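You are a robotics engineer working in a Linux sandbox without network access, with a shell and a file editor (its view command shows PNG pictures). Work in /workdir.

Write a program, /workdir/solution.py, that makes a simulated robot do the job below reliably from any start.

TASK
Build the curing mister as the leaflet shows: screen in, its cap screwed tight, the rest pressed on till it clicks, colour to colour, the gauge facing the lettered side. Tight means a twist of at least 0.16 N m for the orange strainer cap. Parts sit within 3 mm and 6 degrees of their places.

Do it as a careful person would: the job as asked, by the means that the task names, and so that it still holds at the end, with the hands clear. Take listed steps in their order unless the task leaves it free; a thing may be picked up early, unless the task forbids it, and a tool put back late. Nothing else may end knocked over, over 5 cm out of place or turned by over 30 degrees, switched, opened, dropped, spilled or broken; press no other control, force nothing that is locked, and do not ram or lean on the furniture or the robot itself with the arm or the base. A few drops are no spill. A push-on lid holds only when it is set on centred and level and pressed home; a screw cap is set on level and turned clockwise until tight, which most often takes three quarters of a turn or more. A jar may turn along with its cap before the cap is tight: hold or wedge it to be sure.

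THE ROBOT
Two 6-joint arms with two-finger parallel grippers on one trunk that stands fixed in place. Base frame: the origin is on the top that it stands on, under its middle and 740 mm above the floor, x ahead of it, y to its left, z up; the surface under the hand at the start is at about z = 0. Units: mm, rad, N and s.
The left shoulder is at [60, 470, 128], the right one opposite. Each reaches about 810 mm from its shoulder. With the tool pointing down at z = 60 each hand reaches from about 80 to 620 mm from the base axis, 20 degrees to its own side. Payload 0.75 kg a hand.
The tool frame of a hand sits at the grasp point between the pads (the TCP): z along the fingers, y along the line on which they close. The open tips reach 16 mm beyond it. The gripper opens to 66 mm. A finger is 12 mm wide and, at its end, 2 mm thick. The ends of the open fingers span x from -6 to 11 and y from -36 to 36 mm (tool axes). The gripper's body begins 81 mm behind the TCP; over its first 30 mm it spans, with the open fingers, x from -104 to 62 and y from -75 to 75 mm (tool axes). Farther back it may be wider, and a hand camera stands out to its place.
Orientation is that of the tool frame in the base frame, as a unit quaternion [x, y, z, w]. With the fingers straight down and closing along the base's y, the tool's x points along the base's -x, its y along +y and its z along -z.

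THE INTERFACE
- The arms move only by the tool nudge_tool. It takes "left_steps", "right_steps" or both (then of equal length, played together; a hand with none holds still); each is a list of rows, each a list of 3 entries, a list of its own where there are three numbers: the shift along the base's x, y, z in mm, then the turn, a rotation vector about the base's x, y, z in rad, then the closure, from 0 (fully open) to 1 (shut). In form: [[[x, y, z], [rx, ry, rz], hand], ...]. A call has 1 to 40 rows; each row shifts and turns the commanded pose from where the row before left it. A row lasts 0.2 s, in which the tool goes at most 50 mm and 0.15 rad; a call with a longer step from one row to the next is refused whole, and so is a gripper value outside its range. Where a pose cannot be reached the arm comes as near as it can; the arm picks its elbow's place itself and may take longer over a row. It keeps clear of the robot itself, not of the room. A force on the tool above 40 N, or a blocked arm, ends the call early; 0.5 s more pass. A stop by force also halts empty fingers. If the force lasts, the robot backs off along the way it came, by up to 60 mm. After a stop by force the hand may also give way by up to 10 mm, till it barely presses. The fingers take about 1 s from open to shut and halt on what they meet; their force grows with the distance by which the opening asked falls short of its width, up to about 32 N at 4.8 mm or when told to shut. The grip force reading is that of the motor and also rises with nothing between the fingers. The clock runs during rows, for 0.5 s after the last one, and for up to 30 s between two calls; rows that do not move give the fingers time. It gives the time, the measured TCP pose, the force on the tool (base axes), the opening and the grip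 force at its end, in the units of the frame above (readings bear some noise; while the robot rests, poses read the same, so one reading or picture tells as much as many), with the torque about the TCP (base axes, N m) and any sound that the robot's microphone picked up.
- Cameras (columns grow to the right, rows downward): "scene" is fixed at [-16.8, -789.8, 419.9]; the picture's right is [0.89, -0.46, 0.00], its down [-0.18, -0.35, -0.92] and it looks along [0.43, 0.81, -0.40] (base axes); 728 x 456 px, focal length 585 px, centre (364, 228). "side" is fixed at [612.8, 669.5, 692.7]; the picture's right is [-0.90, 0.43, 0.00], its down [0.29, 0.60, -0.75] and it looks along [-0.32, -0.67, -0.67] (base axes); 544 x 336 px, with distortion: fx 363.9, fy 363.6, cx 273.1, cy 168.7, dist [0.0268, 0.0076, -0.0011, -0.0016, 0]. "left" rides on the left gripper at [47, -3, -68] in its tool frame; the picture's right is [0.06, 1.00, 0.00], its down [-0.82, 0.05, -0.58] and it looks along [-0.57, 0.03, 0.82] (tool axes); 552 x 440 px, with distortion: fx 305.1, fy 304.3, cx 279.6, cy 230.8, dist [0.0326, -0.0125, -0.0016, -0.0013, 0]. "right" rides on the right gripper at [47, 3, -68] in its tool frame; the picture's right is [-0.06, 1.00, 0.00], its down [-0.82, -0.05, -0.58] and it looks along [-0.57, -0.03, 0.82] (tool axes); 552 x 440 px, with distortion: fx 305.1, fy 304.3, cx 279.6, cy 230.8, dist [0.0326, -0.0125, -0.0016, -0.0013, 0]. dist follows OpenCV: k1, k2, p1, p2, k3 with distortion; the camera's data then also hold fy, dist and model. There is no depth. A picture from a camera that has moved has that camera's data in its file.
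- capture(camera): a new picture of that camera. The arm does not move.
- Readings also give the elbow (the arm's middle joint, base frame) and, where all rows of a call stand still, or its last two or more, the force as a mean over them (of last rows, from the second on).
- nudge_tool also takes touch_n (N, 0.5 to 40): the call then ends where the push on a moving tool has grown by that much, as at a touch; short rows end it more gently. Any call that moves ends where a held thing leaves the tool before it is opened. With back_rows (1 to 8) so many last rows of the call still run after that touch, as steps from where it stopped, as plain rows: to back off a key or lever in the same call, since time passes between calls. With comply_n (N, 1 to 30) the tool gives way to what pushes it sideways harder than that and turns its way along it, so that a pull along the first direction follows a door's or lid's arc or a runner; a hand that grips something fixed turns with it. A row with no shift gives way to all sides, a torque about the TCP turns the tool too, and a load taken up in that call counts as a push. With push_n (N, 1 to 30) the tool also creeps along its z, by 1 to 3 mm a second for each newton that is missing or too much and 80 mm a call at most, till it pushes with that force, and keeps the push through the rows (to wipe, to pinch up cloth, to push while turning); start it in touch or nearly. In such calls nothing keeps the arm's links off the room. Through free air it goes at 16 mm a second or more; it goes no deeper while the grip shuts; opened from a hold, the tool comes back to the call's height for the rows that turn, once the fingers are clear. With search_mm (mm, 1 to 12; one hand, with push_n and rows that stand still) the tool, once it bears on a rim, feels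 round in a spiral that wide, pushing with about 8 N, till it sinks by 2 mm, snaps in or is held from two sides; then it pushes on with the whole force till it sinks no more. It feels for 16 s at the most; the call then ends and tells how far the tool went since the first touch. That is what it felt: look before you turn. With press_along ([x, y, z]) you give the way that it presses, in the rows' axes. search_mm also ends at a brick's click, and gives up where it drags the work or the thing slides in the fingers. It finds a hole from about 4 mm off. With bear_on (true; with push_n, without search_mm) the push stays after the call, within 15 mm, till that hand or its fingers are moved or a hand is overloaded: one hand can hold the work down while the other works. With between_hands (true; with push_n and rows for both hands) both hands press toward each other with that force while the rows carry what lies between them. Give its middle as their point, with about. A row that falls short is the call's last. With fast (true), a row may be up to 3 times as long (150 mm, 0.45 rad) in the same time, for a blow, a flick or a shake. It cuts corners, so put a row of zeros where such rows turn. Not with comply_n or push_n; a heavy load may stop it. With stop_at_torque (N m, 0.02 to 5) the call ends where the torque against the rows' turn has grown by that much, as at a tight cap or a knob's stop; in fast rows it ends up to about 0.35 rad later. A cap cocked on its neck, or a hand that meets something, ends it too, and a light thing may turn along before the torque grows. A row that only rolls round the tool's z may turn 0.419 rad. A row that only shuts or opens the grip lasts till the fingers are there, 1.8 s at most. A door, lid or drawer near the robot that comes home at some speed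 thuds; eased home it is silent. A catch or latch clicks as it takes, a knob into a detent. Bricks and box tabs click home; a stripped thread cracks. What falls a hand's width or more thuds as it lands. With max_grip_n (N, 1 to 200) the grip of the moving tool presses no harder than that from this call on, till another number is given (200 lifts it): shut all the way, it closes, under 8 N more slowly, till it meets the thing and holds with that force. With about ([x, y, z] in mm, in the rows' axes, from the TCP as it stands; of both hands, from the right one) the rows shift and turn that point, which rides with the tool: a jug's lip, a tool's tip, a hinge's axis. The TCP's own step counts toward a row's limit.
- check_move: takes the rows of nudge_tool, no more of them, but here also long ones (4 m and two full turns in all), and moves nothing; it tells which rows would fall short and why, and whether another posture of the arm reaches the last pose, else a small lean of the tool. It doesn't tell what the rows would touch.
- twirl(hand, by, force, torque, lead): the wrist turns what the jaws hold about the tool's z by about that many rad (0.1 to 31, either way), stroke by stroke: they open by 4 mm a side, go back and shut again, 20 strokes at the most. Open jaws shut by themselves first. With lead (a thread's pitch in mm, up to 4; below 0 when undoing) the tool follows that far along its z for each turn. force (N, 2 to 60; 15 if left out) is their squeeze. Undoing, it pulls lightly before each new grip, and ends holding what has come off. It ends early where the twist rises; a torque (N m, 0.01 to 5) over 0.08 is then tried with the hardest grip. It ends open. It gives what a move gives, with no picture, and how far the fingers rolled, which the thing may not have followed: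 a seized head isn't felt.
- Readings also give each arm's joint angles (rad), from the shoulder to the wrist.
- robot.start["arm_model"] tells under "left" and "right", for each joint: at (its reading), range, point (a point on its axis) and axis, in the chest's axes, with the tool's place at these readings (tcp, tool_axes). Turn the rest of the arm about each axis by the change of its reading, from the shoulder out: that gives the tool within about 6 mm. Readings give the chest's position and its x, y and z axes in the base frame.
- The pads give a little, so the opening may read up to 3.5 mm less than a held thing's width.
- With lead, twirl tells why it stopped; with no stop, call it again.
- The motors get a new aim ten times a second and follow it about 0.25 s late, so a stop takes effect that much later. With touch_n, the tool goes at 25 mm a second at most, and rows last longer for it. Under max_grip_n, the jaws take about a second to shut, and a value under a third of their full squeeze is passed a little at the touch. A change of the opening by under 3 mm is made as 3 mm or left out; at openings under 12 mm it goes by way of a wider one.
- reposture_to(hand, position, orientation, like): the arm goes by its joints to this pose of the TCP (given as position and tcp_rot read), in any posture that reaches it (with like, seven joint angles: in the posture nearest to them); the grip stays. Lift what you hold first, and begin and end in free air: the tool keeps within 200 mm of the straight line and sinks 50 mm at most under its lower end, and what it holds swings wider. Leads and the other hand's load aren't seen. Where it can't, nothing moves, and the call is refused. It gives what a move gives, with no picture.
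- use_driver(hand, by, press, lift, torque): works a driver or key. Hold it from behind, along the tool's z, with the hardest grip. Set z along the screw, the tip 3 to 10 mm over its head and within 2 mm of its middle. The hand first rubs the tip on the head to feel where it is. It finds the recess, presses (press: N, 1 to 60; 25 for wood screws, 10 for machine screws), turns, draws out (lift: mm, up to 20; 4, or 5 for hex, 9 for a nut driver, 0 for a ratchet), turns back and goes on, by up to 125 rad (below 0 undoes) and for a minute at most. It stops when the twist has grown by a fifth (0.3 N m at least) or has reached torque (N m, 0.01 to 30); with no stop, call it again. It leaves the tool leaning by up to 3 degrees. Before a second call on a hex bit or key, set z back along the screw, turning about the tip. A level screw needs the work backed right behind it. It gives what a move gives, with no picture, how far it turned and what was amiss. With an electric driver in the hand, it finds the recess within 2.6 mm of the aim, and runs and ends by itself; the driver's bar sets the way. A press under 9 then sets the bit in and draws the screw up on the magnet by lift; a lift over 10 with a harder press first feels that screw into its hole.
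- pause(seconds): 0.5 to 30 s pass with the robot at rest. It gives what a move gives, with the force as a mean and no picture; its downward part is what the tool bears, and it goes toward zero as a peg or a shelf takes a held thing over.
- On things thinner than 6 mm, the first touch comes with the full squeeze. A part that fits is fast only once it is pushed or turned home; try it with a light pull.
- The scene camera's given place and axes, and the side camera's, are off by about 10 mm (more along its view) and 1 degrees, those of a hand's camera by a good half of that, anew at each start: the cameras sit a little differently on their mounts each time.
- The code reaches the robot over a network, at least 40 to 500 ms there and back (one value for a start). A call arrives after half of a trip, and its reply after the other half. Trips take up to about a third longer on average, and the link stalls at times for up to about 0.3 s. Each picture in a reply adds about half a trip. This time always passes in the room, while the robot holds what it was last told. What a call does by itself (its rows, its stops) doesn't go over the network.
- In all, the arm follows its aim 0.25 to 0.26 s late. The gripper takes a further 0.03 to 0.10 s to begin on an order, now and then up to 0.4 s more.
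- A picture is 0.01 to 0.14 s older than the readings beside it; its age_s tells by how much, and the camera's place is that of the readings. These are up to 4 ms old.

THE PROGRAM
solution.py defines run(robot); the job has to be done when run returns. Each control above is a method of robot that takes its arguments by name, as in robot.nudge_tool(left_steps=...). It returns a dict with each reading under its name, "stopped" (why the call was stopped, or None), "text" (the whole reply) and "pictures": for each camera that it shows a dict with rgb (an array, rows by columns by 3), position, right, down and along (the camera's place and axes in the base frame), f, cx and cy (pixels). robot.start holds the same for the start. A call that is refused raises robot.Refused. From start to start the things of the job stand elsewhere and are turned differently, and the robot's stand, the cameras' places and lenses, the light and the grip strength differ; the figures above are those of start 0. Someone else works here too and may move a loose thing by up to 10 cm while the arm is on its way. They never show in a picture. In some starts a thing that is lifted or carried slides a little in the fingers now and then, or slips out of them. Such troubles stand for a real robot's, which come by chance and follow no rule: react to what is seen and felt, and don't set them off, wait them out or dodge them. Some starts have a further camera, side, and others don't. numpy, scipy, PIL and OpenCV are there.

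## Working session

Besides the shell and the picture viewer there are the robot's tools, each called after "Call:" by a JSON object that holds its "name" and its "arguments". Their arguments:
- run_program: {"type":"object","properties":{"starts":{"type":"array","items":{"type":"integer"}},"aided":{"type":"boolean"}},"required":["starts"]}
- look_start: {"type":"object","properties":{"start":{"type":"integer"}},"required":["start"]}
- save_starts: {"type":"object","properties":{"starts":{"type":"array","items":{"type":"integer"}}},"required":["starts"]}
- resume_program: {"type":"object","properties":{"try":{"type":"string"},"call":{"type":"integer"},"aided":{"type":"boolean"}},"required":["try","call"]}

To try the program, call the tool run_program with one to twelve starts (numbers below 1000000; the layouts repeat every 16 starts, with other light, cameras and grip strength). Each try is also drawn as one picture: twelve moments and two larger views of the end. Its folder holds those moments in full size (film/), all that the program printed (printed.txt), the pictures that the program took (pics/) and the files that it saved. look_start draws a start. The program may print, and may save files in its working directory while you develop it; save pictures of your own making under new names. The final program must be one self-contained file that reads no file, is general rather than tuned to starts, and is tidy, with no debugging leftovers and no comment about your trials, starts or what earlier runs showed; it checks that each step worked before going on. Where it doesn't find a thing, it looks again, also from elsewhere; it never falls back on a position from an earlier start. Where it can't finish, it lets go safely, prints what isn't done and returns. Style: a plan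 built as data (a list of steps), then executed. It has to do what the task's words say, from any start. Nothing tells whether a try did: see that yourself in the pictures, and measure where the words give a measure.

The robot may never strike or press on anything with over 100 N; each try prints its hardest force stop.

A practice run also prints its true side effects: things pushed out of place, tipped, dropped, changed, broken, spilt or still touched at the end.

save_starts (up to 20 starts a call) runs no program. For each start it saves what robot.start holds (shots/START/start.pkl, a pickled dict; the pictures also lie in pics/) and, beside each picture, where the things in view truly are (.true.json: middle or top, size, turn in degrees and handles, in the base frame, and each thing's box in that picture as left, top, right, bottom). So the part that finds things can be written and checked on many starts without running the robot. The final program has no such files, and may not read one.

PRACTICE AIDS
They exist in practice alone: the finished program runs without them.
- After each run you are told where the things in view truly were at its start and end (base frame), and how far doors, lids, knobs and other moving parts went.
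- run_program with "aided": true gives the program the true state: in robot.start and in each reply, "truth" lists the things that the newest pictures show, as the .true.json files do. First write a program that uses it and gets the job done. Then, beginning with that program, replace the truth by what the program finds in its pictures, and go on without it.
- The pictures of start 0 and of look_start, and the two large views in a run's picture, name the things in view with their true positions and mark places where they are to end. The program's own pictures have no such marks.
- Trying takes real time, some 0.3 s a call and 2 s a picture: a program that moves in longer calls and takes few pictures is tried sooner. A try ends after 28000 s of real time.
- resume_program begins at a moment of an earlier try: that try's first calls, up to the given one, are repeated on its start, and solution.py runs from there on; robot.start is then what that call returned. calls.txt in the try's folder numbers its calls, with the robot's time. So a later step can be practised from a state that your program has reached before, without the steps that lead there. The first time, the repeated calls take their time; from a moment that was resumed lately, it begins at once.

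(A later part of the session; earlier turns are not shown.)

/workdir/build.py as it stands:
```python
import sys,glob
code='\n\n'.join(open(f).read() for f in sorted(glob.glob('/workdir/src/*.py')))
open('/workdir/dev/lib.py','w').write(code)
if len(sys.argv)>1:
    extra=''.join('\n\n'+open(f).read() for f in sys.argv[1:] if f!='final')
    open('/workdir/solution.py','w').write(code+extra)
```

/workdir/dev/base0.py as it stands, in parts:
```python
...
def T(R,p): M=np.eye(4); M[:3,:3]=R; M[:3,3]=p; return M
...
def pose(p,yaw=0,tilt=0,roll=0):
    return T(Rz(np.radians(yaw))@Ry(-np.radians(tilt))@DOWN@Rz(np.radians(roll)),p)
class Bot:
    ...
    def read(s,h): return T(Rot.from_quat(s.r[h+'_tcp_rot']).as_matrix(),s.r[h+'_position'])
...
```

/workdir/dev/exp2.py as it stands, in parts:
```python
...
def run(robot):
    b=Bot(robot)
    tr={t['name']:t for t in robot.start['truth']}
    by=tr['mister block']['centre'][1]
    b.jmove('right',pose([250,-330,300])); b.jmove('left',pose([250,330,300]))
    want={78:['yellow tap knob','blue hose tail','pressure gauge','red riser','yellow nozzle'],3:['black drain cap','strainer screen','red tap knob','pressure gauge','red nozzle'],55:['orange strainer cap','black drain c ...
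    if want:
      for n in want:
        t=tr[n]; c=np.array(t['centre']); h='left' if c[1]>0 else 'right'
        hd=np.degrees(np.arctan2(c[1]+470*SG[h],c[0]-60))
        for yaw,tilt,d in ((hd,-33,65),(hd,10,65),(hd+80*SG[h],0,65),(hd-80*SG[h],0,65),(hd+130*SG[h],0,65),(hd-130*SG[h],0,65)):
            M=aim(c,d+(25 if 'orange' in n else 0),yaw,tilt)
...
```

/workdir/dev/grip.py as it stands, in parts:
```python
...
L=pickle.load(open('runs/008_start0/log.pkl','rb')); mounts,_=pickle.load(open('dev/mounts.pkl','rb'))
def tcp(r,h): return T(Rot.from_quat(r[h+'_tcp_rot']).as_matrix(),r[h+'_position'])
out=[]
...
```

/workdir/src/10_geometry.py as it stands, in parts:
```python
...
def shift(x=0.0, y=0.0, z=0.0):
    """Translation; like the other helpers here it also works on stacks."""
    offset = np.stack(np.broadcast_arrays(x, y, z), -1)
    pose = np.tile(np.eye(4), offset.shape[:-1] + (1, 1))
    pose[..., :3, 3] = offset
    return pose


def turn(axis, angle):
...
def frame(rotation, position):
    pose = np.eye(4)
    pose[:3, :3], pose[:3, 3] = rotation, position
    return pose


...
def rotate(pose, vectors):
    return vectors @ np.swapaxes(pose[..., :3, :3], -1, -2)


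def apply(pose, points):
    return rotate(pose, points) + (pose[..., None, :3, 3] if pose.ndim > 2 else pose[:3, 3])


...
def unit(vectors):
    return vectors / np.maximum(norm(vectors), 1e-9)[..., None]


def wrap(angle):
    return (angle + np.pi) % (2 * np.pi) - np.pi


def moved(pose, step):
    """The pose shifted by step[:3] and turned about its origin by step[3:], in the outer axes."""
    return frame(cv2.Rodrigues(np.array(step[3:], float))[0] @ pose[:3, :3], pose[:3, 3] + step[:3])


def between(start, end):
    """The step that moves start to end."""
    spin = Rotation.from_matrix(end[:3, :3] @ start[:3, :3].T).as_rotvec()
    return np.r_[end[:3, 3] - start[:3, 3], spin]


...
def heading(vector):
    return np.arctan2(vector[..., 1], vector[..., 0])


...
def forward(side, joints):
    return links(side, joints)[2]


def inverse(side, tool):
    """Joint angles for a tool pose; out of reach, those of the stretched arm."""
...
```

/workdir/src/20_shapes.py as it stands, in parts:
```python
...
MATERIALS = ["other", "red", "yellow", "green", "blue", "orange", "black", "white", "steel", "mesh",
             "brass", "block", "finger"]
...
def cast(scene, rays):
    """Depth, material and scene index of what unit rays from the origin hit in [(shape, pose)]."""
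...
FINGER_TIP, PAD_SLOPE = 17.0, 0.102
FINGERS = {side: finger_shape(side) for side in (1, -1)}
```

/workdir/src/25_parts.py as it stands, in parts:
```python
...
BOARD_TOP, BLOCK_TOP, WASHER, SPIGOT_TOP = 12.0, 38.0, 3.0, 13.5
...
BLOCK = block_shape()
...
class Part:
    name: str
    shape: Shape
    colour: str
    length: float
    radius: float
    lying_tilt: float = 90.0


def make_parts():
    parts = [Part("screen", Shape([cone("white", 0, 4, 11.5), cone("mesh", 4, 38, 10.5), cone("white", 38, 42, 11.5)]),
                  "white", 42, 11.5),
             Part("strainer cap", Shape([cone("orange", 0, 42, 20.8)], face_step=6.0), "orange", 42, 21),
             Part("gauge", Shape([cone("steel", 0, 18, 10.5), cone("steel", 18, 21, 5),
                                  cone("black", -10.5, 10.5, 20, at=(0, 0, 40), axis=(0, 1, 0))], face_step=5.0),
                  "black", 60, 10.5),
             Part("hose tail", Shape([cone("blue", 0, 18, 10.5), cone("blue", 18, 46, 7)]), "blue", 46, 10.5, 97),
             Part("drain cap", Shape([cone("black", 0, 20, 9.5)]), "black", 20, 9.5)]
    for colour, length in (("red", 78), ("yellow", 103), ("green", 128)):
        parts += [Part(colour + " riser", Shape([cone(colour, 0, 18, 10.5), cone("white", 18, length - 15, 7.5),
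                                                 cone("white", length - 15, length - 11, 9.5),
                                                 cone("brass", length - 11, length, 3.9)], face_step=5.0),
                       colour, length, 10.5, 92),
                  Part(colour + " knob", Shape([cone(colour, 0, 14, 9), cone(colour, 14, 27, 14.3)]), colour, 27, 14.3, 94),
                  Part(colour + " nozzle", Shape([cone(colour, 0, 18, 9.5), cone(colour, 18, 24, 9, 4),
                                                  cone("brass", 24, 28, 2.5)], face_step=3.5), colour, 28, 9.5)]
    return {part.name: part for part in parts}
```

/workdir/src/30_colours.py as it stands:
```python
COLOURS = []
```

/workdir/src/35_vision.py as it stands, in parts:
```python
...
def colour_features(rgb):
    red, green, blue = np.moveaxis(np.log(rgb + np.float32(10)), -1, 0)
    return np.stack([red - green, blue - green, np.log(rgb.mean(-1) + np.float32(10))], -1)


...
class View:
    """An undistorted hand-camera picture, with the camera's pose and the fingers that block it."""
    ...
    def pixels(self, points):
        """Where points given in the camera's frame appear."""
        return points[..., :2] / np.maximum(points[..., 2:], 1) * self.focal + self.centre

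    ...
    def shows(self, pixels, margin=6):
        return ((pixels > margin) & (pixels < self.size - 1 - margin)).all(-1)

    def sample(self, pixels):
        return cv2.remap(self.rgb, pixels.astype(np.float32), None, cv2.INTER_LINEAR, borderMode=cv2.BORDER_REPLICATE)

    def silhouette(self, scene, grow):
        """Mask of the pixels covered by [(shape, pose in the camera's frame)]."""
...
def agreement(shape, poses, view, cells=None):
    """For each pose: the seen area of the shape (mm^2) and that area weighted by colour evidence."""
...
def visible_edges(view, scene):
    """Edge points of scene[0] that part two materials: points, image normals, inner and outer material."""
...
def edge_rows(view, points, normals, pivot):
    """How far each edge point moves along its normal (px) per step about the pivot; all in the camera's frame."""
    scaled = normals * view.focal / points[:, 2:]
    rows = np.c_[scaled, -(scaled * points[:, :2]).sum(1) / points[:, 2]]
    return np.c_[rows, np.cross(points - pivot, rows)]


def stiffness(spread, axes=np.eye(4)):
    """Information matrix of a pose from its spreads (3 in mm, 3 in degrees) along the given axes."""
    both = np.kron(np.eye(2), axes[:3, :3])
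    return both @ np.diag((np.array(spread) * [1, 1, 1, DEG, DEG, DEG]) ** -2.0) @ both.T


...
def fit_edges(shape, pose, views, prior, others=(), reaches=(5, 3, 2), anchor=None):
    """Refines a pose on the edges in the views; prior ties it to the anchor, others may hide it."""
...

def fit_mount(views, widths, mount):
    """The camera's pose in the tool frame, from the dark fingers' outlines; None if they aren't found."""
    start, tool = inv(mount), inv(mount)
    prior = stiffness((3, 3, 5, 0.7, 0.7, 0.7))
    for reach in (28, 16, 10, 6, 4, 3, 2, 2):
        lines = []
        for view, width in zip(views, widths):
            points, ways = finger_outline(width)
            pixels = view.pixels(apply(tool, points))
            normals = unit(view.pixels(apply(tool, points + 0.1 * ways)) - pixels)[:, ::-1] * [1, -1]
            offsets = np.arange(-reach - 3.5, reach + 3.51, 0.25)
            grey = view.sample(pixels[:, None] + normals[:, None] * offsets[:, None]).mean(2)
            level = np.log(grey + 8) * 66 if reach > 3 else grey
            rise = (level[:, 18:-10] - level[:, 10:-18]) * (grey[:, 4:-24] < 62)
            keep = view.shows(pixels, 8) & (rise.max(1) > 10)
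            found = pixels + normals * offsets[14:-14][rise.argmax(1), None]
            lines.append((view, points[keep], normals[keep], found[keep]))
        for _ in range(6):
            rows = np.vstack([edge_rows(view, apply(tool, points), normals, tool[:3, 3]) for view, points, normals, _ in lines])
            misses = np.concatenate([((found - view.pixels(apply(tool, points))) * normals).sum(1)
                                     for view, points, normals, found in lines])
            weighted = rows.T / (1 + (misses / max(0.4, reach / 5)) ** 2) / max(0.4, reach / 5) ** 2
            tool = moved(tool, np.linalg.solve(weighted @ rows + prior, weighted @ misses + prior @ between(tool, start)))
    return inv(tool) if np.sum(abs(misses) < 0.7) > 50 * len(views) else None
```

```bash
cd /workdir && cat >> src/20_shapes.py <<'EOF'


def finger_outline(width):
    """Points and directions along the finger edges that stand out against any background."""
    points, ways = [], []
    for side in (1, -1):
        def corner(x, z, outer=False):
            back = FINGER_TIP - z
            return np.array([x, side * (width / 2 + (1.9 + 0.442 * back if outer else PAD_SLOPE * back)), z])

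        for start, end, way, shares in ((corner(7.4, 17), corner(-2.5, 17), -1, np.linspace(0.2, 0.8, 8)),
                                        (corner(-2.5, 17), corner(-25.1, -45), -1, np.linspace(0.04, 0.9, 25)),
                                        (corner(7.4, 17, True), corner(15.8, -25, True), 1, np.linspace(0.04, 0.9, 25))):
            points.append(start + (end - start) * shares[:, None])
            ways.append(np.tile(unit(end - start) * way * side, (len(shares), 1)))
    return np.vstack(points), np.vstack(ways)


def finger_scene(tool, width):
    return [(shape, tool @ shift(y=side * width / 2)) for side, shape in FINGERS.items()]
EOF
cat > src/40_search.py <<'EOF'
# ---------------------------------------------------------------- finding things in pictures

def resting_poses(part, states):
    """Poses from rows of: middle x, y, z, heading, tilt, roll."""
    x, y, z, yaw, tilt, roll = states.T
    return shift(x, y, z) @ turn(Z, yaw) @ turn(Y, tilt) @ turn(Z, roll) @ shift(z=-part.length / 2)


def colour_patches(view, cells, material, smallest, largest):
    """Pixel lists of the connected patches of a material's colour whose area (mm^2) is plausible."""
    evidence = EVIDENCE[cells, MATERIALS.index(material)]
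    mask = cv2.morphologyEx((evidence > 0.3).astype(np.uint8), cv2.MORPH_OPEN, np.ones((3, 3), np.uint8))
    count, labels, stats, centres = cv2.connectedComponentsWithStats(mask)
    falls = -rotate(view.camera, view.rays(centres))[:, 2]
    areas = stats[:, cv2.CC_STAT_AREA] * ((view.camera[2, 3] - 25) / np.maximum(falls, 0.01) / view.focal[0]) ** 2
    return [np.argwhere(labels == label)[:, ::-1] for label in range(1, count)
            if falls[label] > 0.3 and smallest < areas[label] < largest]


def lay_over(view, patch, shape, material, poses):
    """The x and y shifts that put a random point of the material onto a random pixel of the patch."""
    points, _, _, materials = shape.skin
    points = RANDOM.choice(points[materials == MATERIALS.index(material)], len(poses))
    points = apply(poses, (0.4 * points + 0.6 * points.mean(0))[:, None])[:, 0]
    rays = rotate(view.camera, view.rays(0.7 * RANDOM.choice(patch, len(poses)) + 0.3 * patch.mean(0)))
    eye = view.camera[:3, 3]
    return (eye + rays * ((points[:, 2] - eye[2]) / rays[:, 2])[:, None] - points)[:, :2]


def climb(states, score, jitter, apart, keep=8):
    """Random local search; returns the best few states that differ by more than `apart`."""
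    for spread in (1.0, 0.6, 0.35, 0.2, 0.0):
        scores, best = score(states), []
        while len(best) < keep and np.isfinite(scores).any():
            best.append(states[scores.argmax()])
            steps = states - best[-1]
            steps[:, 3:] = wrap(steps[:, 3:])
            scores[(abs(steps) < apart).all(1)] = -np.inf
        states = np.repeat(best, 36, axis=0)
        states = np.vstack([best, states + RANDOM.normal(size=states.shape) * jitter(states) * spread])
        keep = max(3, keep - 1)
    return np.array(best)


def search_block(views):
    """The best level pose of the block by colour, or None."""
    def poses(states):
        return shift(*states.T[:3]) @ turn(Z, states[:, 3])

    seeds = []
    for view in views:
        for patch in sorted(colour_patches(view, view.cells, "block", 1500, 1e5), key=len)[-2:]:
            states = np.c_[np.zeros((120, 2)), np.full(120, BLOCK_TOP), RANDOM.uniform(-np.pi, np.pi, 120)]
            states[:, :2] = lay_over(view, patch, BLOCK, "block", poses(states))
            seeds.append(states)
    if not seeds:
        return None
    best = climb(np.vstack(seeds), lambda states: sum(agreement(BLOCK, poses(states), view)[1] for view in views),
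                 lambda states: np.array([14, 14, 0, 0.12]), [60, 60, 1, 0.6], keep=6)
    return poses(best)[0]


def search_part(part, views, masked, allowed):
    """A few resting poses of the part that match the colours best; `allowed` vets the middle's place."""
    seeds = []
    for view, cells in zip(views, masked):
        for patch in colour_patches(view, cells, part.colour, 50, 4500):
            tilts = RANDOM.choice(part.rests, 50) * DEG
            lying = abs(np.cos(tilts)) < 0.5
            heights = RANDOM.choice([0, BOARD_TOP], 50) + np.where(lying, part.radius, part.length / 2)
            states = np.c_[np.zeros((50, 2)), heights, RANDOM.uniform(-np.pi, np.pi, 50), tilts,
                           RANDOM.choice([-90, 90], 50) * DEG]
            states[:, :2] = lay_over(view, patch, part.shape, part.colour, resting_poses(part, states))
            seeds.append(states[allowed(states[:, :3])])
    if not sum(map(len, seeds)):
        return []

    def score(states):
        poses = resting_poses(part, states)
        lowest = states[:, 2] - np.where(abs(np.cos(states[:, 4])) < 0.8, part.radius, part.length / 2)
        total = sum(agreement(part.shape, poses, view, cells)[1] for view, cells in zip(views, masked))
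        return np.where((lowest > -4) & (lowest < BOARD_TOP + 4) & allowed(states[:, :3]), total, -1e9)

    def jitter(states):
        lying = abs(np.cos(states[:, 4:5])) < 0.8
        return np.where(lying, [4, 4, 2.5, 0.3, 0.06, 0], [4, 4, 2.5, 0.3, 0, 0])

    turn_matters = part.name == "gauge"
    apart = [9, 9, 30, 0.9, 0.7, 1 if turn_matters else 9]
    return list(resting_poses(part, climb(np.vstack(seeds), score, jitter, apart)))
EOF
python3 - <<'EOF'
s=open('/workdir/src/25_parts.py').read()
s=s.replace("    lying_tilt: float = 90.0\n","    rests: tuple = (0, 180, 90, 90, 90, 90)\n")
s=s.replace('"blue", 46, 10.5, 97)','"blue", 46, 10.5, (0, 97, 97, 97))').replace("colour, length, 10.5, 92)","colour, length, 10.5, (0, 92, 92, 92, 92))").replace("colour, 27, 14.3, 94)","colour, 27, 14.3, (0, 180, 94, 94, 94))").replace('"black", 60, 10.5)','"black", 60, 10.5, (0, 91, 91, 91))').replace("colour, 28, 9.5)","colour, 28, 9.5, (0, 90, 90, 90))")
open('/workdir/src/25_parts.py','w').write(s)
EOF
cat > dev/gmm.py <<'EOF'
import numpy as np
def gmm(F,k,it=40,floor=(.02,.02,.15),seed=0):
    rng=np.random.default_rng(seed); F=F[rng.permutation(len(F))[:30000]].astype(float)
    sc=np.array([1,1,.2]); mu=[F[0]]
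    for _ in range(k-1):
        d=np.min([(((F-m)*sc)**2).sum(1) for m in mu],0); d=np.minimum(d,np.quantile(d,.98)); mu.append(F[rng.choice(len(F),p=d/d.sum())])
    mu=np.array(mu); C=np.tile(np.cov(F.T)/k+np.diag(floor)**2,(k,1,1)); w=np.ones(k)/k
    for _ in range(it):
        L=np.linalg.cholesky(C); D=np.array([(((F-m)@np.linalg.inv(l).T)**2).sum(1) for m,l in zip(mu,L)])
        p=(w/np.linalg.det(L))[:,None]*(1+D/12)**-7.5; r=p/(p.sum(0)+1e-3); u=r*15/(12+D)
        w=r.sum(1)/r.sum(); mu=u@F/u.sum(1)[:,None]
        C=np.array([((F-m).T*uu)@(F-m)/rr.sum() for m,uu,rr in zip(mu,u,r)])+np.diag(floor)**2
    L=np.linalg.cholesky(C)
    return [(w[i],mu[i],L[i][np.tril_indices(3)]) for i in np.argsort(-w)]
def write(models):
    f=lambda v,n:'('+', '.join(('%.*f'%(n,x)).replace('-0.'+'0'*n,'0.'+'0'*n) for x in v)+')'
    s='''# ---------------------------------------------------------------- pictures

# The materials' colours as mixtures over log(red / green), log(blue / green) and log(brightness):
# material, share, mean, lower triangle of the covariance's root. "other" is the background.
COLOURS = [
'''
    for m,g in models.items():
        for w,mu,L in g: s+='    ("%s", %.3f, %s, %s),\n'%(m,w,f(mu,2),f(L,3))
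    open('/workdir/src/30_colours.py','w').write(s+']\n')
EOF
cat > dev/col0.py <<'EOF'
import sys,pickle,glob; sys.path[:0]=['dev','tools']
from lib import *
from gmm import *
L=pickle.load(open('runs/006_start6/log.pkl','rb')); par,Ms=pickle.load(open('dev/fit6b.pkl','rb')); mounts,_=pickle.load(open('dev/mounts.pkl','rb'))
S={m:[] for m in MATERIALS}
uv=np.stack(np.meshgrid(np.arange(4,548,3.),np.arange(4,436,3.)),-1)
for i in range(0,64,2):
    e=L[i]; v=View(e['pic']); sc=[(BLOCK,Ms[i])]+finger_scene(inv(mounts[(6,e['cam'])]),66)
    d,m,it=cast(sc,v.rays(uv.reshape(-1,2))); m=m.reshape(uv.shape[:2]).astype(np.uint8); k=np.ones((3,3),np.uint8); ok=cv2.erode(m,k)==cv2.dilate(m,k)
    F=colour_features(v.sample(uv))
    for j,n in enumerate(MATERIALS): S[n].append(F[ok&(m==j)])
S={m:np.vstack(x) for m,x in S.items()}
M={'other':gmm(S['other'],10,floor=(.03,.03,.25))}
for m in MATERIALS[1:-1]:
    if len(S[m])>20: M[m]=gmm(S[m],1,floor=(.05,.05,.3))
g=lambda mu,sd:[(1,np.array(mu),np.array([sd[0],0,sd[1],0,0,sd[2]]))]
M['orange']=g((.65,-1.0,4.7),(.13,.25,.4)); M['white']=g((.04,-.06,5.3),(.04,.05,.25)); M['mesh']=g((.1,-.1,4.3),(.08,.08,.5)); M['black']=g((.04,-.02,4.0),(.05,.05,.4))
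write(M)
EOF
python3 build.py && python3 dev/col0.py && python3 build.py && cat src/30_colours.py
```

```text
# ---------------------------------------------------------------- pictures

# The materials' colours as mixtures over log(red / green), log(blue / green) and log(brightness):
# material, share, mean, lower triangle of the covariance's root. "other" is the background.
COLOURS = [
    ("other", 0.681, (0.27, -0.22, 4.74), (0.040, -0.014, 0.039, -0.011, 0.001, 0.287)),
    ("other", 0.173, (-0.07, -0.22, 5.01), (0.039, 0.005, 0.041, -0.064, 0.035, 0.324)),
    ("other", 0.078, (0.08, -0.09, 5.11), (0.049, -0.035, 0.051, -0.060, 0.075, 0.388)),
    ("other", 0.029, (-0.02, -0.05, 4.35), (0.056, -0.005, 0.039, -0.099, -0.014, 0.319)),
    ("other", 0.018, (0.10, -0.15, 4.79), (0.050, -0.027, 0.063, -0.108, 0.194, 0.418)),
    ("other", 0.011, (0.19, -0.76, 4.97), (0.172, -0.071, 0.256, -0.307, 0.043, 0.346)),
    ("other", 0.006, (-0.48, -0.50, 4.57), (0.116, 0.034, 0.060, -0.103, 0.208, 0.399)),
    ("other", 0.002, (0.87, -0.20, 4.44), (0.163, -0.018, 0.065, -0.045, 0.065, 0.352)),
    ("other", 0.001, (-0.11, 0.08, 4.30), (0.154, -0.102, 0.172, 0.011, -0.053, 0.348)),
    ("other", 0.001, (0.13, -0.42, 4.43), (0.090, -0.053, 0.116, 0.025, 0.126, 0.395)),
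    ("red", 1.000, (0.80, -0.12, 4.87), (0.140, -0.032, 0.053, -0.092, 0.002, 0.322)),
    ("yellow", 1.000, (0.19, -0.83, 5.21), (0.069, -0.081, 0.165, -0.059, 0.050, 0.308)),
    ("green", 1.000, (-0.45, -0.42, 4.96), (0.092, 0.050, 0.062, 0.065, 0.024, 0.317)),
    ("blue", 1.000, (-0.27, 0.36, 4.79), (0.111, -0.071, 0.067, 0.126, -0.078, 0.333)),
    ("black", 1.000, (0.04, -0.02, 4.00), (0.050, 0.000, 0.050, 0.000, 0.000, 0.400)),
    ("steel", 1.000, (0.05, -0.06, 5.18), (0.056, -0.011, 0.056, -0.090, 0.086, 0.386)),
    ("brass", 1.000, (0.18, -0.63, 4.66), (0.110, -0.161, 0.158, -0.158, 0.098, 0.525)),
    ("block", 1.000, (-0.09, 0.02, 5.01), (0.058, -0.005, 0.053, 0.013, 0.011, 0.361)),
    ("orange", 1.000, (0.65, -1.00, 4.70), (0.130, 0.000, 0.250, 0.000, 0.000, 0.400)),
    ("white", 1.000, (0.04, -0.06, 5.30), (0.040, 0.000, 0.050, 0.000, 0.000, 0.250)),
    ("mesh", 1.000, (0.10, -0.10, 4.30), (0.080, 0.000, 0.080, 0.000, 0.000, 0.500)),
]
```

```bash
cd /workdir && python3 - <<'EOF'
s=open('/workdir/src/30_colours.py').read().split('\n')
s=[l for l in s if not any(k in l for k in ('"other", 0.011','"other", 0.006','"other", 0.002','"other", 0.001'))]
s=[l.replace('(-0.09, 0.02, 5.01), (0.058, -0.005, 0.053','(-0.15, 0.07, 4.90), (0.080, -0.040, 0.053') for l in s]
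open('/workdir/src/30_colours.py','w').write('\n'.join(s))
EOF
cat > src/45_calibration.py <<'EOF'
# ---------------------------------------------------------------- hand-eye calibration

class Calibration:
    """A Kalman filter over each arm's joint offsets and tool offset, and the block's pose."""

    ARM = {"left": 0, "right": 12}
    BLOCK_AT = 24
    TOOL_OFFSET = np.array([0.0, 0, 0, 0, 0, 0])
    ARM_SPREAD = np.r_[[1.5 * DEG] * 6, [1.5] * 3, [0.3 * DEG] * 3]

    def __init__(self):
        self.state = np.zeros(30)
        self.covariance = np.diag(np.r_[self.ARM_SPREAD, self.ARM_SPREAD, np.ones(6)] ** 2)
        self.block_guess = np.eye(4)

    def _correction(self, hand, state):
        values = state[self.ARM[hand]:][:12]
        return values[:6], moved(np.eye(4), values[6:] + self.TOOL_OFFSET)

    def true_tool(self, hand, reading, state=None):
        """Where the fingers are when the tool's pose reads as given."""
        offsets, tool_offset = self._correction(hand, self.state if state is None else state)
        joints = inverse(SIDES[hand], reading)
        return forward(SIDES[hand], joints + offsets) @ inv(forward(SIDES[hand], joints)) @ reading @ tool_offset

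    def joints_for(self, hand, tool):
        """The joint readings at which the fingers are at the given pose."""
        offsets, tool_offset = self._correction(hand, self.state)
        return inverse(SIDES[hand], tool @ inv(tool_offset)) - offsets

    @property
    def block(self):
        return moved(self.block_guess, self.state[self.BLOCK_AT:])

    def restart_block(self, pose):
        self.block_guess = shift(pose[0, 3], pose[1, 3], BLOCK_TOP) @ turn(Z, heading(pose[:, 0]))
        self.state[self.BLOCK_AT:] = self.covariance[self.BLOCK_AT:] = self.covariance[:, self.BLOCK_AT:] = 0
        self.covariance[self.BLOCK_AT:, self.BLOCK_AT:] = np.diag([30, 30, 0.3, 0.05 * DEG, 0.05 * DEG, 10 * DEG]) ** 2

    def loosen_block(self):
        """Allows for the block having been nudged."""
        self.covariance[self.BLOCK_AT:, self.BLOCK_AT:] += np.diag([1, 1, 0, 0, 0, 0.4 * DEG]) ** 2

    def observe(self, hand, reading, tool, fit):
        """Takes in a fit of the block made with the tool taken to be at `tool`; False if it is implausible."""
        in_tool = inv(tool) @ fit.pose

        def miss(state):
            return between(moved(self.block_guess, state[self.BLOCK_AT:]), self.true_tool(hand, reading, state) @ in_tool)

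        lever = np.eye(6)
        lever[:3, 3:] = np.cross(np.eye(3), fit.pose[:3, 3] - tool[:3, 3]).T
        noise = (1.5 * np.linalg.inv(fit.information + 1e-6 * np.eye(6))
                 + lever @ np.linalg.inv(stiffness((0.4, 0.4, 0.4, 0.15, 0.15, 0.15))) @ lever.T)
        state = self.state
        for _ in range(3):
            now = miss(state)
            slopes = np.array([miss(state + step) - now for step in 1e-5 * np.eye(30)]).T / 1e-5
            surprise = slopes @ (state - self.state) - now
            weight = np.linalg.inv(slopes @ self.covariance @ slopes.T + noise)
            gain = self.covariance @ slopes.T @ weight
            state = self.state + gain @ surprise
        self.surprise = surprise @ weight @ surprise
        if self.surprise > 60:
            return False
        self.state, self.covariance = state, self.covariance - gain @ slopes @ self.covariance
        return True
EOF
python3 build.py
cat > dev/off.py <<'EOF'
import sys,pickle,glob,time; sys.path[:0]=['/workdir/dev','/workdir/tools']
from lib import *
np.set_printoptions(linewidth=200,suppress=True,precision=2)
def tcp(r,h): return frame(Rotation.from_quat(r[h+'_tcp_rot']).as_matrix(),r[h+'_position'])
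def overlay(v,scene,scale=1,col=(255,0,255)):
    im=cv2.resize(v.rgb[...,::-1].clip(0,255).astype(np.uint8),None,fx=scale,fy=scale,interpolation=cv2.INTER_CUBIC)
    sc=[(s,inv(v.camera)@p) for s,p in scene]
    for k in range(len(sc)):
        P=visible_edges(v,[sc[k]]+sc[:k]+sc[k+1:]+v.blockers)[0]
        for u in v.pixels(apply(sc[k][1],P)): cv2.circle(im,tuple(np.round((u+.5)*scale-.5).astype(int)),0,col,-1)
    return im
def sheet(ims,cols,out='/workdir/view/m.png'):
    ims=list(ims); h=max(i.shape[0] for i in ims); w=max(i.shape[1] for i in ims)
    M=np.zeros((-(-len(ims)//cols)*h,cols*w,3),np.uint8)
    for k,i in enumerate(ims): M[k//cols*h:k//cols*h+i.shape[0],k%cols*w:k%cols*w+i.shape[1]]=i
    cv2.imwrite(out,M)
def label(im,s): im=np.ascontiguousarray(im); cv2.putText(im,s,(4,14),0,.45,(0,255,255),1,cv2.LINE_AA); return im
def load(run,verbose=True,tags=('survey','block')):
    L=[e for e in pickle.load(open(f'/workdir/runs/{run}/log.pkl','rb')) if e['tag'] in tags]
    V=[View(e['pic']) for e in L]; mount={}; cal=Calibration()
    for h in SIDES:
        k=[i for i,e in enumerate(L) if e['cam']==h]; nom=inv(tcp(L[k[0]]['r'],h))@V[k[0]].reported
        mount[h]=fit_mount([V[i] for i in k[:2]],[L[i]['r'][h+'_width'] for i in k[:2]],nom)
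        for i in k: v=V[i]; v.hand=h; v.reading=v.reported@inv(nom); v.blockers=finger_scene(inv(mount[h]),L[i]['r'][h+'_width'])
    def upd():
        for v in V: v.tool=cal.true_tool(v.hand,v.reading); v.camera=v.tool@mount[v.hand]
    upd(); first=True; seen=set()
    for e,v in zip(L,V):
        if e['tag']!='block': continue
        t=time.time()
        B=search_block([v]) if v.hand not in seen else cal.block
        f=fit_edges(BLOCK,B,[v],stiffness((15,15,15,4,4,4)),reaches=(12,8,5,3,2,2))
        if first: cal.restart_block(f.pose); first=False
        ok=f.support>.5 and cal.observe(v.hand,v.reading,v.tool,f); upd()
        if ok: seen.add(v.hand)
        v.block=inv(v.camera)@cal.block
        if verbose: print('  ',v.hand,'sup %.2f n %d'%(f.support,f.count),ok,'chi %.1f'%getattr(cal,'surprise',-1),'cast',v.cast[:2],'%.2fs'%(time.time()-t))
    return L,V,cal
if __name__=='__main__':
    ims=[]
    for run in sorted(glob.glob('/workdir/runs/008*')):
        run=run.split('/')[-1]; L,V,cal=load(run,len(sys.argv)>1); t=[x for e in L for x in e['truth'] if x['name']=='mister block'][0]
        print(run,cal.block[:3,3]-t['centre'],(wrap(heading(cal.block[:,0])-t['yaw']*DEG)/DEG).round(2),'L',cal.state[:6]/DEG,cal.state[6:9],'R',cal.state[12:18]/DEG,cal.state[18:21])
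        ims.append(label(cv2.resize(overlay(V[4],[(BLOCK,cal.block)]),None,fx=.8,fy=.8,interpolation=cv2.INTER_AREA),run))
    sheet(ims,4)
EOF
time python3 dev/off.py v 2>&1 | head -90
```

```text
   left sup 0.85 n 646 True chi 11.1 cast [-0.03 -0.03] 0.33s
   left sup 0.43 n 342 False chi 11.1 cast [-0.03 -0.03] 0.10s
   left sup 0.86 n 367 True chi 12.5 cast [-0.03 -0.03] 0.12s
   right sup 0.45 n 595 False chi 12.5 cast [ 0.   -0.03] 0.22s
   right sup 0.89 n 748 True chi 5.9 cast [ 0.   -0.03] 0.27s
   right sup 0.81 n 368 True chi 5.4 cast [ 0.   -0.03] 0.14s
008_start0 [11.01  0.1   1.92] -1.64 L [-0.83  0.72 -2.54 -2.36  2.91  1.61] [ 0.21 -1.51 -2.07] R [-0.28  0.55 -1.41 -0.92 -0.23  1.58] [ 0.23  2.03 -0.25]
   left sup 0.38 n 646 False chi -1.0 cast [-0.03  0.03] 0.22s
   left sup 0.89 n 594 True chi 6.2 cast [-0.03  0.03] 0.24s
   left sup 0.93 n 604 True chi 4.5 cast [0. 0.] 0.16s
   right sup 0.92 n 783 True chi 4.0 cast [-0.03  0.  ] 0.25s
   right sup 0.89 n 875 True chi 2.5 cast [-0.03  0.  ] 0.16s
   right sup 0.89 n 579 True chi 2.2 cast [-0.03  0.  ] 0.16s
008_start17 [7.81 2.91 1.98] 0.09 L [-0.87 -0.01 -0.25  0.74 -0.66  1.54] [ 1.15  0.48 -0.52] R [ 0.84  0.63 -1.2  -0.91 -2.79 -0.35] [ 1.09 -0.65 -0.51]
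Traceback (most recent call last):
  File "/workdir/dev/off.py", line 42, in <module>
    run=run.split('/')[-1]; L,V,cal=load(run,len(sys.argv)>1); t=[x for e in L for x in e['truth'] if x['name']=='mister block'][0]
                                    ~~~~^^^^^^^^^^^^^^^^^^^^^
  File "/workdir/dev/off.py", line 24, in load
    for i in k: v=V[i]; v.hand=h; v.reading=v.reported@inv(nom); v.blockers=finger_scene(inv(mount[h]),L[i]['r'][h+'_width'])
                                                                                         ~~~^^^^^^^^^^
  File "/workdir/dev/lib.py", line 45, in inv
    back = pose.copy()
           ^^^^^^^^^
AttributeError: 'NoneType' object has no attribute 'copy'
real	0m3.935s
user	0m3.729s
sys	0m0.419s
```

```bash
cd /workdir && cat > dev/t_mount.py <<'EOF'
from off import *
import lib
mounts,_=pickle.load(open('dev/mounts.pkl','rb'))
ims=[]
for run in sorted(glob.glob('runs/008*')):
    L=pickle.load(open(run+'/log.pkl','rb'))
    for h in SIDES:
        E=[e for e in L if e['cam']==h][:7]; V=[View(e['pic']) for e in E]; nom=inv(tcp(E[0]['r'],h))@V[0].reported
        ms=[fit_mount([v],[66],nom) for v in V]; al=fit_mount(V,[66]*7,nom)
        if al is None: print(run,h,'none',[m is None for m in ms]); ims.append(V[0].rgb[...,::-1].astype(np.uint8)); continue
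        d=np.array([between(inv(al),inv(m)) for m in ms if m is not None])*[1,1,1,57,57,57]
        print(run,h,len(d),'err',between(inv(nom),inv(al))*[1,1,1,57,57,57],'max',abs(d).max(0),'dark',np.median(V[0].rgb[V[0].silhouette(finger_scene(inv(al),66),0)].mean(1)).round(),np.quantile(V[0].rgb[V[0].silhouette(finger_scene(inv(al),66),0)].mean(1),.9).round())
if ims: sheet(ims,3)
EOF
python3 dev/t_mount.py
```

```text
runs/008_start0 left 7 err [-0.12  1.58  3.61 -0.61  0.09  0.31] max [ 3.58  2.65 10.24  0.13  1.77  1.24] dark 46.0 65.0
runs/008_start0 right 7 err [ 3.07  3.49  7.93 -0.25 -0.04 -0.04] max [0.08 0.03 0.04 0.08 0.16 0.04] dark 40.0 55.0
runs/008_start17 left 7 err [-2.63 -0.99  1.52  0.14 -0.3  -0.17] max [0.04 0.03 0.03 0.07 0.07 0.02] dark 24.0 38.0
runs/008_start17 right 7 err [-9.78  1.21 -5.22  0.12  0.08  0.77] max [3.71 2.3  7.8  0.03 1.64 1.12] dark 33.0 47.0
runs/008_start18 left 7 err [-3.34  3.87 -2.12  0.02  0.22 -0.38] max [0.08 0.04 0.04 0.09 0.13 0.04] dark 34.0 51.0
runs/008_start18 right none [True, True, True, True, True, True, True]
runs/008_start19 left 7 err [ 2.88 -1.89 12.69 -0.01 -0.26 -0.01] max [0.04 0.02 0.04 0.03 0.09 0.01] dark 25.0 40.0
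runs/008_start19 right 7 err [ 5.38  1.03 12.71  0.17 -0.09  0.44] max [0.04 0.04 0.05 0.05 0.11 0.02] dark 34.0 43.0
runs/008_start20 left 7 err [-2.57  7.65 -4.3   0.36 -0.61 -0.62] max [0.04 0.02 0.07 0.05 0.15 0.01] dark 24.0 34.0
runs/008_start20 right 7 err [ 1.37  0.19 -2.51 -0.17  0.12  0.06] max [0.01 0.04 0.04 0.11 0.03 0.02] dark 26.0 36.0
runs/008_start21 left 7 err [-3.37  7.49  3.06  0.21 -0.77 -0.57] max [0.03 0.03 0.09 0.05 0.08 0.02] dark 30.0 38.0
runs/008_start21 right none [True, True, True, True, True, True, True]
runs/008_start22 left 7 err [-0.9   0.4  -1.06  0.62 -0.15  0.01] max [ 3.68  2.9  10.36  0.03  1.77  1.27] dark 36.0 55.0
runs/008_start22 right none [False, True, True, True, True, True, True]
runs/008_start25 left 7 err [ 6.3   7.38  7.74  0.04 -0.89  0.05] max [0.03 0.02 0.04 0.03 0.07 0.02] dark 33.0 48.0
runs/008_start25 right 7 err [ 3.46  1.26  6.74 -0.19 -0.99 -0.13] max [0.07 0.04 0.07 0.15 0.19 0.06] dark 39.0 54.0
runs/008_start27 left 7 err [ 4.27 -7.55  7.74 -0.28 -0.14 -0.15] max [0.03 0.03 0.04 0.05 0.05 0.03] dark 18.0 33.0
runs/008_start27 right 7 err [ -1.53   3.61 -10.33  -0.56   0.45  -0.  ] max [0.03 0.03 0.05 0.09 0.09 0.02] dark 26.0 40.0
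runs/008_start28 left 7 err [-0.16 -0.57 -4.41  0.09 -0.47  0.24] max [0.02 0.02 0.04 0.04 0.05 0.01] dark 26.0 37.0
runs/008_start28 right 7 err [-1.42  3.72 -8.9  -0.38  0.43 -0.25] max [0.03 0.02 0.04 0.04 0.05 0.01] dark 35.0 46.0
runs/008_start30 left 7 err [ 0.05 -4.95  7.27 -0.02  0.02  0.22] max [0.03 0.02 0.03 0.04 0.06 0.01] dark 27.0 46.0
runs/008_start30 right 7 err [-4.57 -0.86 -6.83  0.19 -0.16  0.01] max [0.02 0.01 0.02 0.04 0.05 0.01] dark 33.0 43.0
runs/008_start31 left 7 err [ 6.19  0.95  0.23 -0.6   0.12  0.21] max [0.03 0.02 0.03 0.08 0.05 0.01] dark 31.0 45.0
runs/008_start31 right 7 err [ 2.43 -3.84  2.22 -0.13  0.42 -0.14] max [0.02 0.02 0.04 0.01 0.03 0.02] dark 34.0 49.0
```

```bash
cd /workdir && python3 - <<'EOF'
s=open('/workdir/src/35_vision.py').read()
i=s.index('def fit_mount')
s=s[:i]+'''def finger_edges(view, tool, width):
    """The fingers' outline: points in the tool frame, their pixels and outward image normals."""
    points, ways = finger_outline(width)
    pixels = view.pixels(apply(tool, points))
    return points, pixels, unit(view.pixels(apply(tool, points + 0.1 * ways)) - pixels)[..., ::-1] * [1, -1]


def fit_mount(views, widths, mount):
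    """The camera's pose in the tool frame, from the dark fingers' outlines; None if they aren't found."""
    start = inv(mount)
    grid = np.stack(np.meshgrid(np.arange(-18, 19, 2), np.arange(-18, 19, 2), np.arange(-27, 28, 3)), -1).reshape(-1, 3)
    tools, scores = shift(*grid.T) @ start, 0
    for view, width in zip(views, widths):
        _, pixels, normals = finger_edges(view, tools, width)
        inside, outside = (view.sample(pixels + side * normals).mean(2) for side in (-5, 5))
        scores += (np.clip(np.log((outside + 8) / (inside + 8)), 0, 0.7) * (inside < 80) * view.shows(pixels)).sum(1)
    tool, prior = tools[scores.argmax()], stiffness((4, 4, 7, 0.7, 0.7, 0.7))
    for reach in (9, 6, 4, 3, 2, 2):
        lines = []
        for view, width in zip(views, widths):
            points, pixels, normals = finger_edges(view, tool, width)
            offsets = np.arange(-reach - 1, reach + 1.01, 0.25)
            grey = view.sample(pixels[:, None] + normals[:, None] * offsets[:, None]).mean(2)
            rise = (grey[:, 8:] - grey[:, :-8]) * (grey[:, :-8] < grey.min(1, keepdims=True) * 2 + 40)
            keep = view.shows(pixels, 8) & (rise.max(1) > 10)
            found = pixels + normals * offsets[4:-4][rise.argmax(1), None]
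            lines.append((view, points[keep], normals[keep], found[keep]))
        for _ in range(6):
            rows = np.vstack([edge_rows(view, apply(tool, points), normals, tool[:3, 3]) for view, points, normals, _ in lines])
            misses = np.concatenate([((found - view.pixels(apply(tool, points))) * normals).sum(1)
                                     for view, points, normals, found in lines])
            weighted = rows.T / (max(0.4, reach / 5) ** 2 + misses ** 2)
            tool = moved(tool, np.linalg.solve(weighted @ rows + prior, weighted @ misses + prior @ between(tool, start)))
    return inv(tool) if np.sum(abs(misses) < 0.7) > 70 * len(views) else None
'''
open('/workdir/src/35_vision.py','w').write(s)
EOF
python3 build.py; python3 dev/t_mount.py;  time python3 dev/off.py v 2>&1 | grep -v "sup 0.[789].*True"
```

```text
runs/008_start0 left 7 err [-0.1   1.57  3.62 -0.59  0.07  0.31] max [0.05 0.02 0.04 0.05 0.11 0.03] dark 46.0 65.0
runs/008_start0 right 7 err [ 3.07  3.49  7.95 -0.26 -0.04 -0.04] max [0.05 0.03 0.07 0.09 0.09 0.02] dark 40.0 55.0
runs/008_start17 left 7 err [-2.64 -0.99  1.53  0.11 -0.3  -0.17] max [0.05 0.03 0.03 0.04 0.05 0.02] dark 24.0 38.0
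runs/008_start17 right 7 err [-9.79  1.21 -5.23  0.13  0.09  0.76] max [0.02 0.01 0.02 0.03 0.06 0.01] dark 33.0 47.0
runs/008_start18 left 7 err [-3.33  3.87 -2.12  0.01  0.22 -0.38] max [0.08 0.03 0.05 0.08 0.14 0.04] dark 34.0 51.0
runs/008_start18 right 7 err [  4.51  -9.57 -10.88  -0.17   0.01   1.02] max [0.01 0.02 0.03 0.05 0.05 0.01] dark 38.0 59.0
runs/008_start19 left 7 err [ 2.87 -1.88 12.67 -0.   -0.22 -0.02] max [0.02 0.01 0.03 0.02 0.04 0.01] dark 25.0 40.0
runs/008_start19 right 7 err [ 5.38  1.04 12.7   0.17 -0.08  0.44] max [0.04 0.03 0.04 0.04 0.12 0.02] dark 34.0 43.0
runs/008_start20 left 7 err [-2.57  7.65 -4.28  0.34 -0.57 -0.62] max [0.04 0.02 0.08 0.05 0.11 0.02] dark 24.0 34.0
runs/008_start20 right 7 err [ 1.37  0.19 -2.51 -0.15  0.12  0.06] max [0.02 0.03 0.06 0.06 0.05 0.01] dark 26.0 36.0
runs/008_start21 left 7 err [-3.37  7.49  3.06  0.21 -0.77 -0.57] max [0.03 0.03 0.11 0.03 0.08 0.01] dark 30.0 38.0
runs/008_start21 right 7 err [ -0.69  -7.55 -15.18  -0.34   0.18  -0.27] max [0.04 0.02 0.03 0.03 0.05 0.02] dark 25.0 48.0
runs/008_start22 left 7 err [-0.9   0.39 -1.05  0.61 -0.15  0.01] max [0.02 0.02 0.03 0.03 0.05 0.01] dark 36.0 55.0
runs/008_start22 right 7 err [ -6.13  -3.92 -12.45   0.12   0.04   0.27] max [0.01 0.04 0.07 0.05 0.06 0.01] dark 38.0 61.0
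runs/008_start25 left 7 err [ 6.29  7.38  7.75  0.03 -0.87  0.05] max [0.04 0.01 0.02 0.03 0.08 0.02] dark 33.0 48.0
runs/008_start25 right 7 err [ 3.46  1.24  6.75 -0.16 -0.97 -0.13] max [0.06 0.06 0.1  0.05 0.16 0.04] dark 39.0 54.0
runs/008_start27 left 7 err [ 4.26 -7.55  7.76 -0.29 -0.11 -0.15] max [0.03 0.02 0.04 0.04 0.08 0.02] dark 18.0 33.0
runs/008_start27 right 7 err [ -1.54   3.6  -10.31  -0.56   0.47  -0.01] max [0.03 0.03 0.05 0.09 0.07 0.02] dark 26.0 40.0
runs/008_start28 left 7 err [-0.16 -0.57 -4.42  0.1  -0.47  0.24] max [0.02 0.02 0.02 0.02 0.01 0.01] dark 26.0 37.0
runs/008_start28 right 7 err [-1.41  3.73 -8.91 -0.39  0.43 -0.24] max [0.03 0.03 0.05 0.07 0.03 0.01] dark 35.0 46.0
runs/008_start30 left 7 err [ 0.05 -4.96  7.28 -0.02  0.03  0.22] max [0.02 0.02 0.04 0.04 0.06 0.01] dark 27.0 46.0
runs/008_start30 right 7 err [-4.57 -0.86 -6.84  0.19 -0.16  0.01] max [0.03 0.01 0.03 0.04 0.08 0.01] dark 33.0 43.0
runs/008_start31 left 7 err [ 6.19  0.95  0.22 -0.59  0.11  0.21] max [0.03 0.03 0.04 0.09 0.07 0.01] dark 31.0 45.0
runs/008_start31 right 7 err [ 2.44 -3.86  2.27 -0.14  0.41 -0.13] max [0.02 0.03 0.08 0.03 0.05 0.01] dark 34.0 49.0
   right sup 0.39 n 590 False chi 2.5 cast [ 0.   -0.03] 0.22s
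008_start0 [0.59 2.38 1.96] -0.19 L [-0.08  0.49 -0.53 -2.01  1.39  1.65] [-0.02 -0.03 -0.97] R [ 0.38  0.23 -0.92 -0.91 -0.37  0.86] [ 0.62  0.94 -0.19]
   left sup 0.38 n 648 False chi -1.0 cast [-0.03  0.03] 0.20s
008_start17 [7.79 2.93 1.98] 0.1 L [-0.87 -0.01 -0.24  0.74 -0.67  1.54] [ 1.14  0.48 -0.52] R [ 0.85  0.63 -1.21 -0.91 -2.78 -0.36] [ 1.09 -0.66 -0.51]
008_start18 [-4.55 -0.36  2.  ] 0.27 L [ 0.53 -0.64  0.37 -0.29 -0.16 -1.55] [ 1.19 -0.07 -0.67] R [-0.84 -0.95  0.75  1.87  0.69 -0.99] [ 1.31  0.37 -0.48]
008_start19 [-3.55 -2.28  1.98] 0.33 L [ 0.44  0.45 -0.85 -1.46  1.56 -1.17] [-0.   -0.42 -0.26] R [ 0.49 -0.18  0.17 -2.09  1.15  1.61] [-0.02 -0.19 -0.35]
008_start20 [ 0.71 -4.38  1.96] -0.67 L [ 0.34  0.33 -1.02  0.65 -0.35  0.48] [ 0.5  -0.55 -0.87] R [ 0.64  0.26 -0.11 -3.4   1.36 -0.53] [ 0.71  0.09 -0.47]
   right sup 0.41 n 839 False chi 5.2 cast [-0.03  0.  ] 0.23s
008_start21 [-0.62 -0.08  1.97] -0.34 L [ 1.45  0.21 -0.13 -3.26 -0.17 -1.32] [ 0.55  0.54 -0.38] R [ 1.29  0.45 -0.65 -3.5   0.1  -2.53] [ 1.25  1.57 -0.78]
   right sup 0.33 n 863 False chi 2.9 cast [ 0.03 -0.06] 0.22s
008_start22 [-4.62 -0.37  1.96] 0.31 L [ 0.06  0.26 -0.28 -0.74  1.48  1.18] [ 0.08 -0.14 -0.8 ] R [-0.24 -0.23  0.2   0.68  0.93  0.93] [ 0.56 -0.45 -0.47]
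   left sup 0.38 n 854 False chi -1.0 cast [ 0.03 -0.03] 0.24s
   left sup 0.44 n 572 False chi -1.0 cast [ 0.03 -0.03] 0.23s
   left sup 0.92 n 719 False chi 299.9 cast [ 0.   -0.03] 0.25s
   right sup 0.90 n 792 False chi 306.9 cast [ 0.   -0.03] 0.31s
   right sup 0.47 n 550 False chi 306.9 cast [ 0.   -0.03] 0.21s
   right sup 0.95 n 577 False chi 306.4 cast [ 0.   -0.03] 0.28s
008_start25 [19.08 -2.67  2.  ] 176.29 L [0. 0. 0. 0. 0. 0.] [0. 0. 0.] R [0. 0. 0. 0. 0. 0.] [0. 0. 0.]
008_start27 [-3.31  3.96  1.98] 0.38 L [-0.41 -0.35  0.27  0.1   1.86 -0.23] [ 0.8   0.68 -1.  ] R [-0.46 -0.41  0.38  2.68 -0.81 -2.2 ] [ 1.55  1.14 -0.45]
008_start28 [3.76 1.39 1.97] 0.47 L [-0.82 -0.03 -0.19  0.13  0.33  2.37] [ 0.14 -0.06 -0.14] R [-0.24  0.25 -0.48  0.56 -0.26  2.69] [-0.33 -0.58 -0.84]
   left sup 0.38 n 759 False chi -1.0 cast [ 0.   -0.03] 0.25s
   left sup 0.89 n 571 False chi 313.6 cast [-0.03  0.  ] 0.25s
   left sup 0.31 n 631 False chi 313.6 cast [ 0.   -0.03] 0.21s
   right sup 0.96 n 874 False chi 310.5 cast [0. 0.] 0.27s
   right sup 0.30 n 829 False chi 310.5 cast [0. 0.] 0.23s
   right sup 0.84 n 431 False chi 307.4 cast [0. 0.] 0.25s
008_start30 [-1.55 26.14  2.  ] -175.29 L [0. 0. 0. 0. 0. 0.] [0. 0. 0.] R [0. 0. 0. 0. 0. 0.] [0. 0. 0.]
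008_start31 [-1.61  5.68  1.97] 0.62 L [ 0.85  0.35 -0.47 -4.44  1.8  -1.53] [1.45 0.48 0.15] R [-0.36 -0.46  0.08  3.21 -1.68 -2.72] [ 0.93  1.11 -1.25]
real	0m26.638s
user	0m24.879s
sys	0m1.186s
```

```bash
cd /workdir && python3 - <<'EOF'
s=open('/workdir/src/40_search.py').read()
i=s.index('def search_block'); j=s.index('def search_part')
s=s[:i]+'''def search_block(view, others=lambda pose: ()):
    """The best fit of the block anywhere in the view, or None; others(pose) is what stands on it."""
    def poses(states):
        return shift(*states.T[:3]) @ turn(Z, states[:, 3])

    seeds = []
    for patch in sorted(colour_patches(view, view.cells, "block", 1500, 1e5), key=len)[-3:]:
        states = np.c_[np.zeros((200, 2)), np.full(200, BLOCK_TOP), RANDOM.uniform(-np.pi, np.pi, 200)]
        states[:, :2] = lay_over(view, patch, BLOCK, "block", poses(states))
        seeds.append(states)
    if not seeds:
        return None
    best = climb(np.vstack(seeds), lambda states: agreement(BLOCK, poses(states), view)[1],
                 lambda states: np.array([14, 14, 0, 0.12]), [25, 25, 1, 0.4], keep=7)
    guesses = [pose @ turn(Z, angle) for pose in poses(best)[:2] for angle in (0, np.pi)]
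    return max((fit_edges(BLOCK, guess, [view], stiffness((15, 15, 15, 4, 4, 4)), others(guess), (12, 8, 5, 3, 2, 2))
                for guess in guesses), key=lambda fit: fit.support * np.sqrt(fit.count))


'''+s[j:]
open('/workdir/src/40_search.py','w').write(s)
s=open('/workdir/dev/off.py').read()
s=s.replace('''        B=search_block([v]) if v.hand not in seen else cal.block
        f=fit_edges(BLOCK,B,[v],stiffness((15,15,15,4,4,4)),reaches=(12,8,5,3,2,2))
''','''        f=search_block(v) if v.hand not in seen else fit_edges(BLOCK,cal.block,[v],stiffness((15,15,15,4,4,4)),reaches=(12,8,5,3,2,2))
        if f.support<.6: f=search_block(v)
''').replace('f.support>.5','f.support>.6')
open('/workdir/dev/off.py','w').write(s)
EOF
python3 build.py; time python3 dev/off.py v 2>&1 | grep -v "sup 0.[789].*True"
```

```text
008_start0 [0.1  2.35 1.96] -0.38 L [ 0.01  0.41 -0.4  -2.03  1.35  1.55] [ 0.1   0.15 -1.01] R [ 0.49  0.15 -0.75 -0.97 -0.45  1.18] [ 0.64  1.32 -0.38]
008_start17 [8.3  2.21 1.99] 0.04 L [-0.85  0.09 -0.38  0.72 -0.66  1.51] [ 0.97  0.5  -0.49] R [ 0.77  0.57 -1.1  -0.91 -2.82 -0.37] [ 1.16 -0.68 -0.52]
008_start18 [-4.54 -0.36  2.  ] 0.27 L [ 0.52 -0.64  0.37 -0.29 -0.16 -1.55] [ 1.19 -0.07 -0.67] R [-0.84 -0.95  0.75  1.87  0.69 -0.99] [ 1.31  0.37 -0.47]
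008_start19 [-3.5  -2.35  1.98] 0.33 L [ 0.44  0.46 -0.88 -1.46  1.57 -1.17] [-0.02 -0.41 -0.28] R [ 0.49 -0.19  0.18 -2.09  1.15  1.6 ] [-0.02 -0.2  -0.35]
008_start20 [ 0.7  -4.35  1.96] -0.67 L [ 0.34  0.33 -1.02  0.65 -0.35  0.48] [ 0.51 -0.55 -0.88] R [ 0.64  0.26 -0.11 -3.4   1.36 -0.53] [ 0.71  0.09 -0.46]
008_start21 [0.2  0.41 1.97] -0.2 L [ 1.34  0.23 -0.16 -3.26 -0.16 -1.29] [ 0.52  0.48 -0.37] R [ 1.21  0.63 -0.97 -3.43  0.24 -2.78] [ 1.16  1.23 -0.79]
008_start22 [-4.82  0.17  1.95] 0.24 L [ 0.04  0.18 -0.16 -0.75  1.45  1.11] [ 0.21 -0.01 -0.79] R [-0.21 -0.15  0.16  0.7   0.89  1.02] [ 0.39 -0.41 -0.94]
008_start25 [-5.26  1.1   2.  ] -0.03 L [-0.72 -0.68  0.29  2.22  1.6  -0.61] [ 0.92  0.37 -0.16] R [-0.16 -0.28 -0.28  0.76  1.59 -1.26] [ 2.34  0.85 -0.34]
008_start27 [-3.32  3.95  1.98] 0.38 L [-0.41 -0.35  0.27  0.1   1.86 -0.22] [ 0.8   0.68 -1.  ] R [-0.46 -0.41  0.38  2.68 -0.81 -2.2 ] [ 1.55  1.14 -0.45]
008_start28 [3.75 1.39 1.97] 0.47 L [-0.82 -0.03 -0.19  0.13  0.32  2.37] [ 0.14 -0.06 -0.14] R [-0.24  0.26 -0.49  0.56 -0.25  2.69] [-0.33 -0.57 -0.84]
008_start30 [-2.25  4.71  1.96] 0.2 L [ 0.28 -0.15  0.39 -1.13  0.49 -4.26] [ 1.22 -0.11 -1.54] R [-1.45 -0.1  -0.27  4.38  0.85  0.09] [ 1.76 -0.9  -0.41]
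008_start31 [-1.63  5.71  1.97] 0.62 L [ 0.84  0.34 -0.46 -4.44  1.79 -1.53] [1.46 0.48 0.14] R [-0.36 -0.46  0.07  3.21 -1.68 -2.71] [ 0.93  1.12 -1.25]
real	0m34.208s
user	0m31.655s
sys	0m1.490s
```

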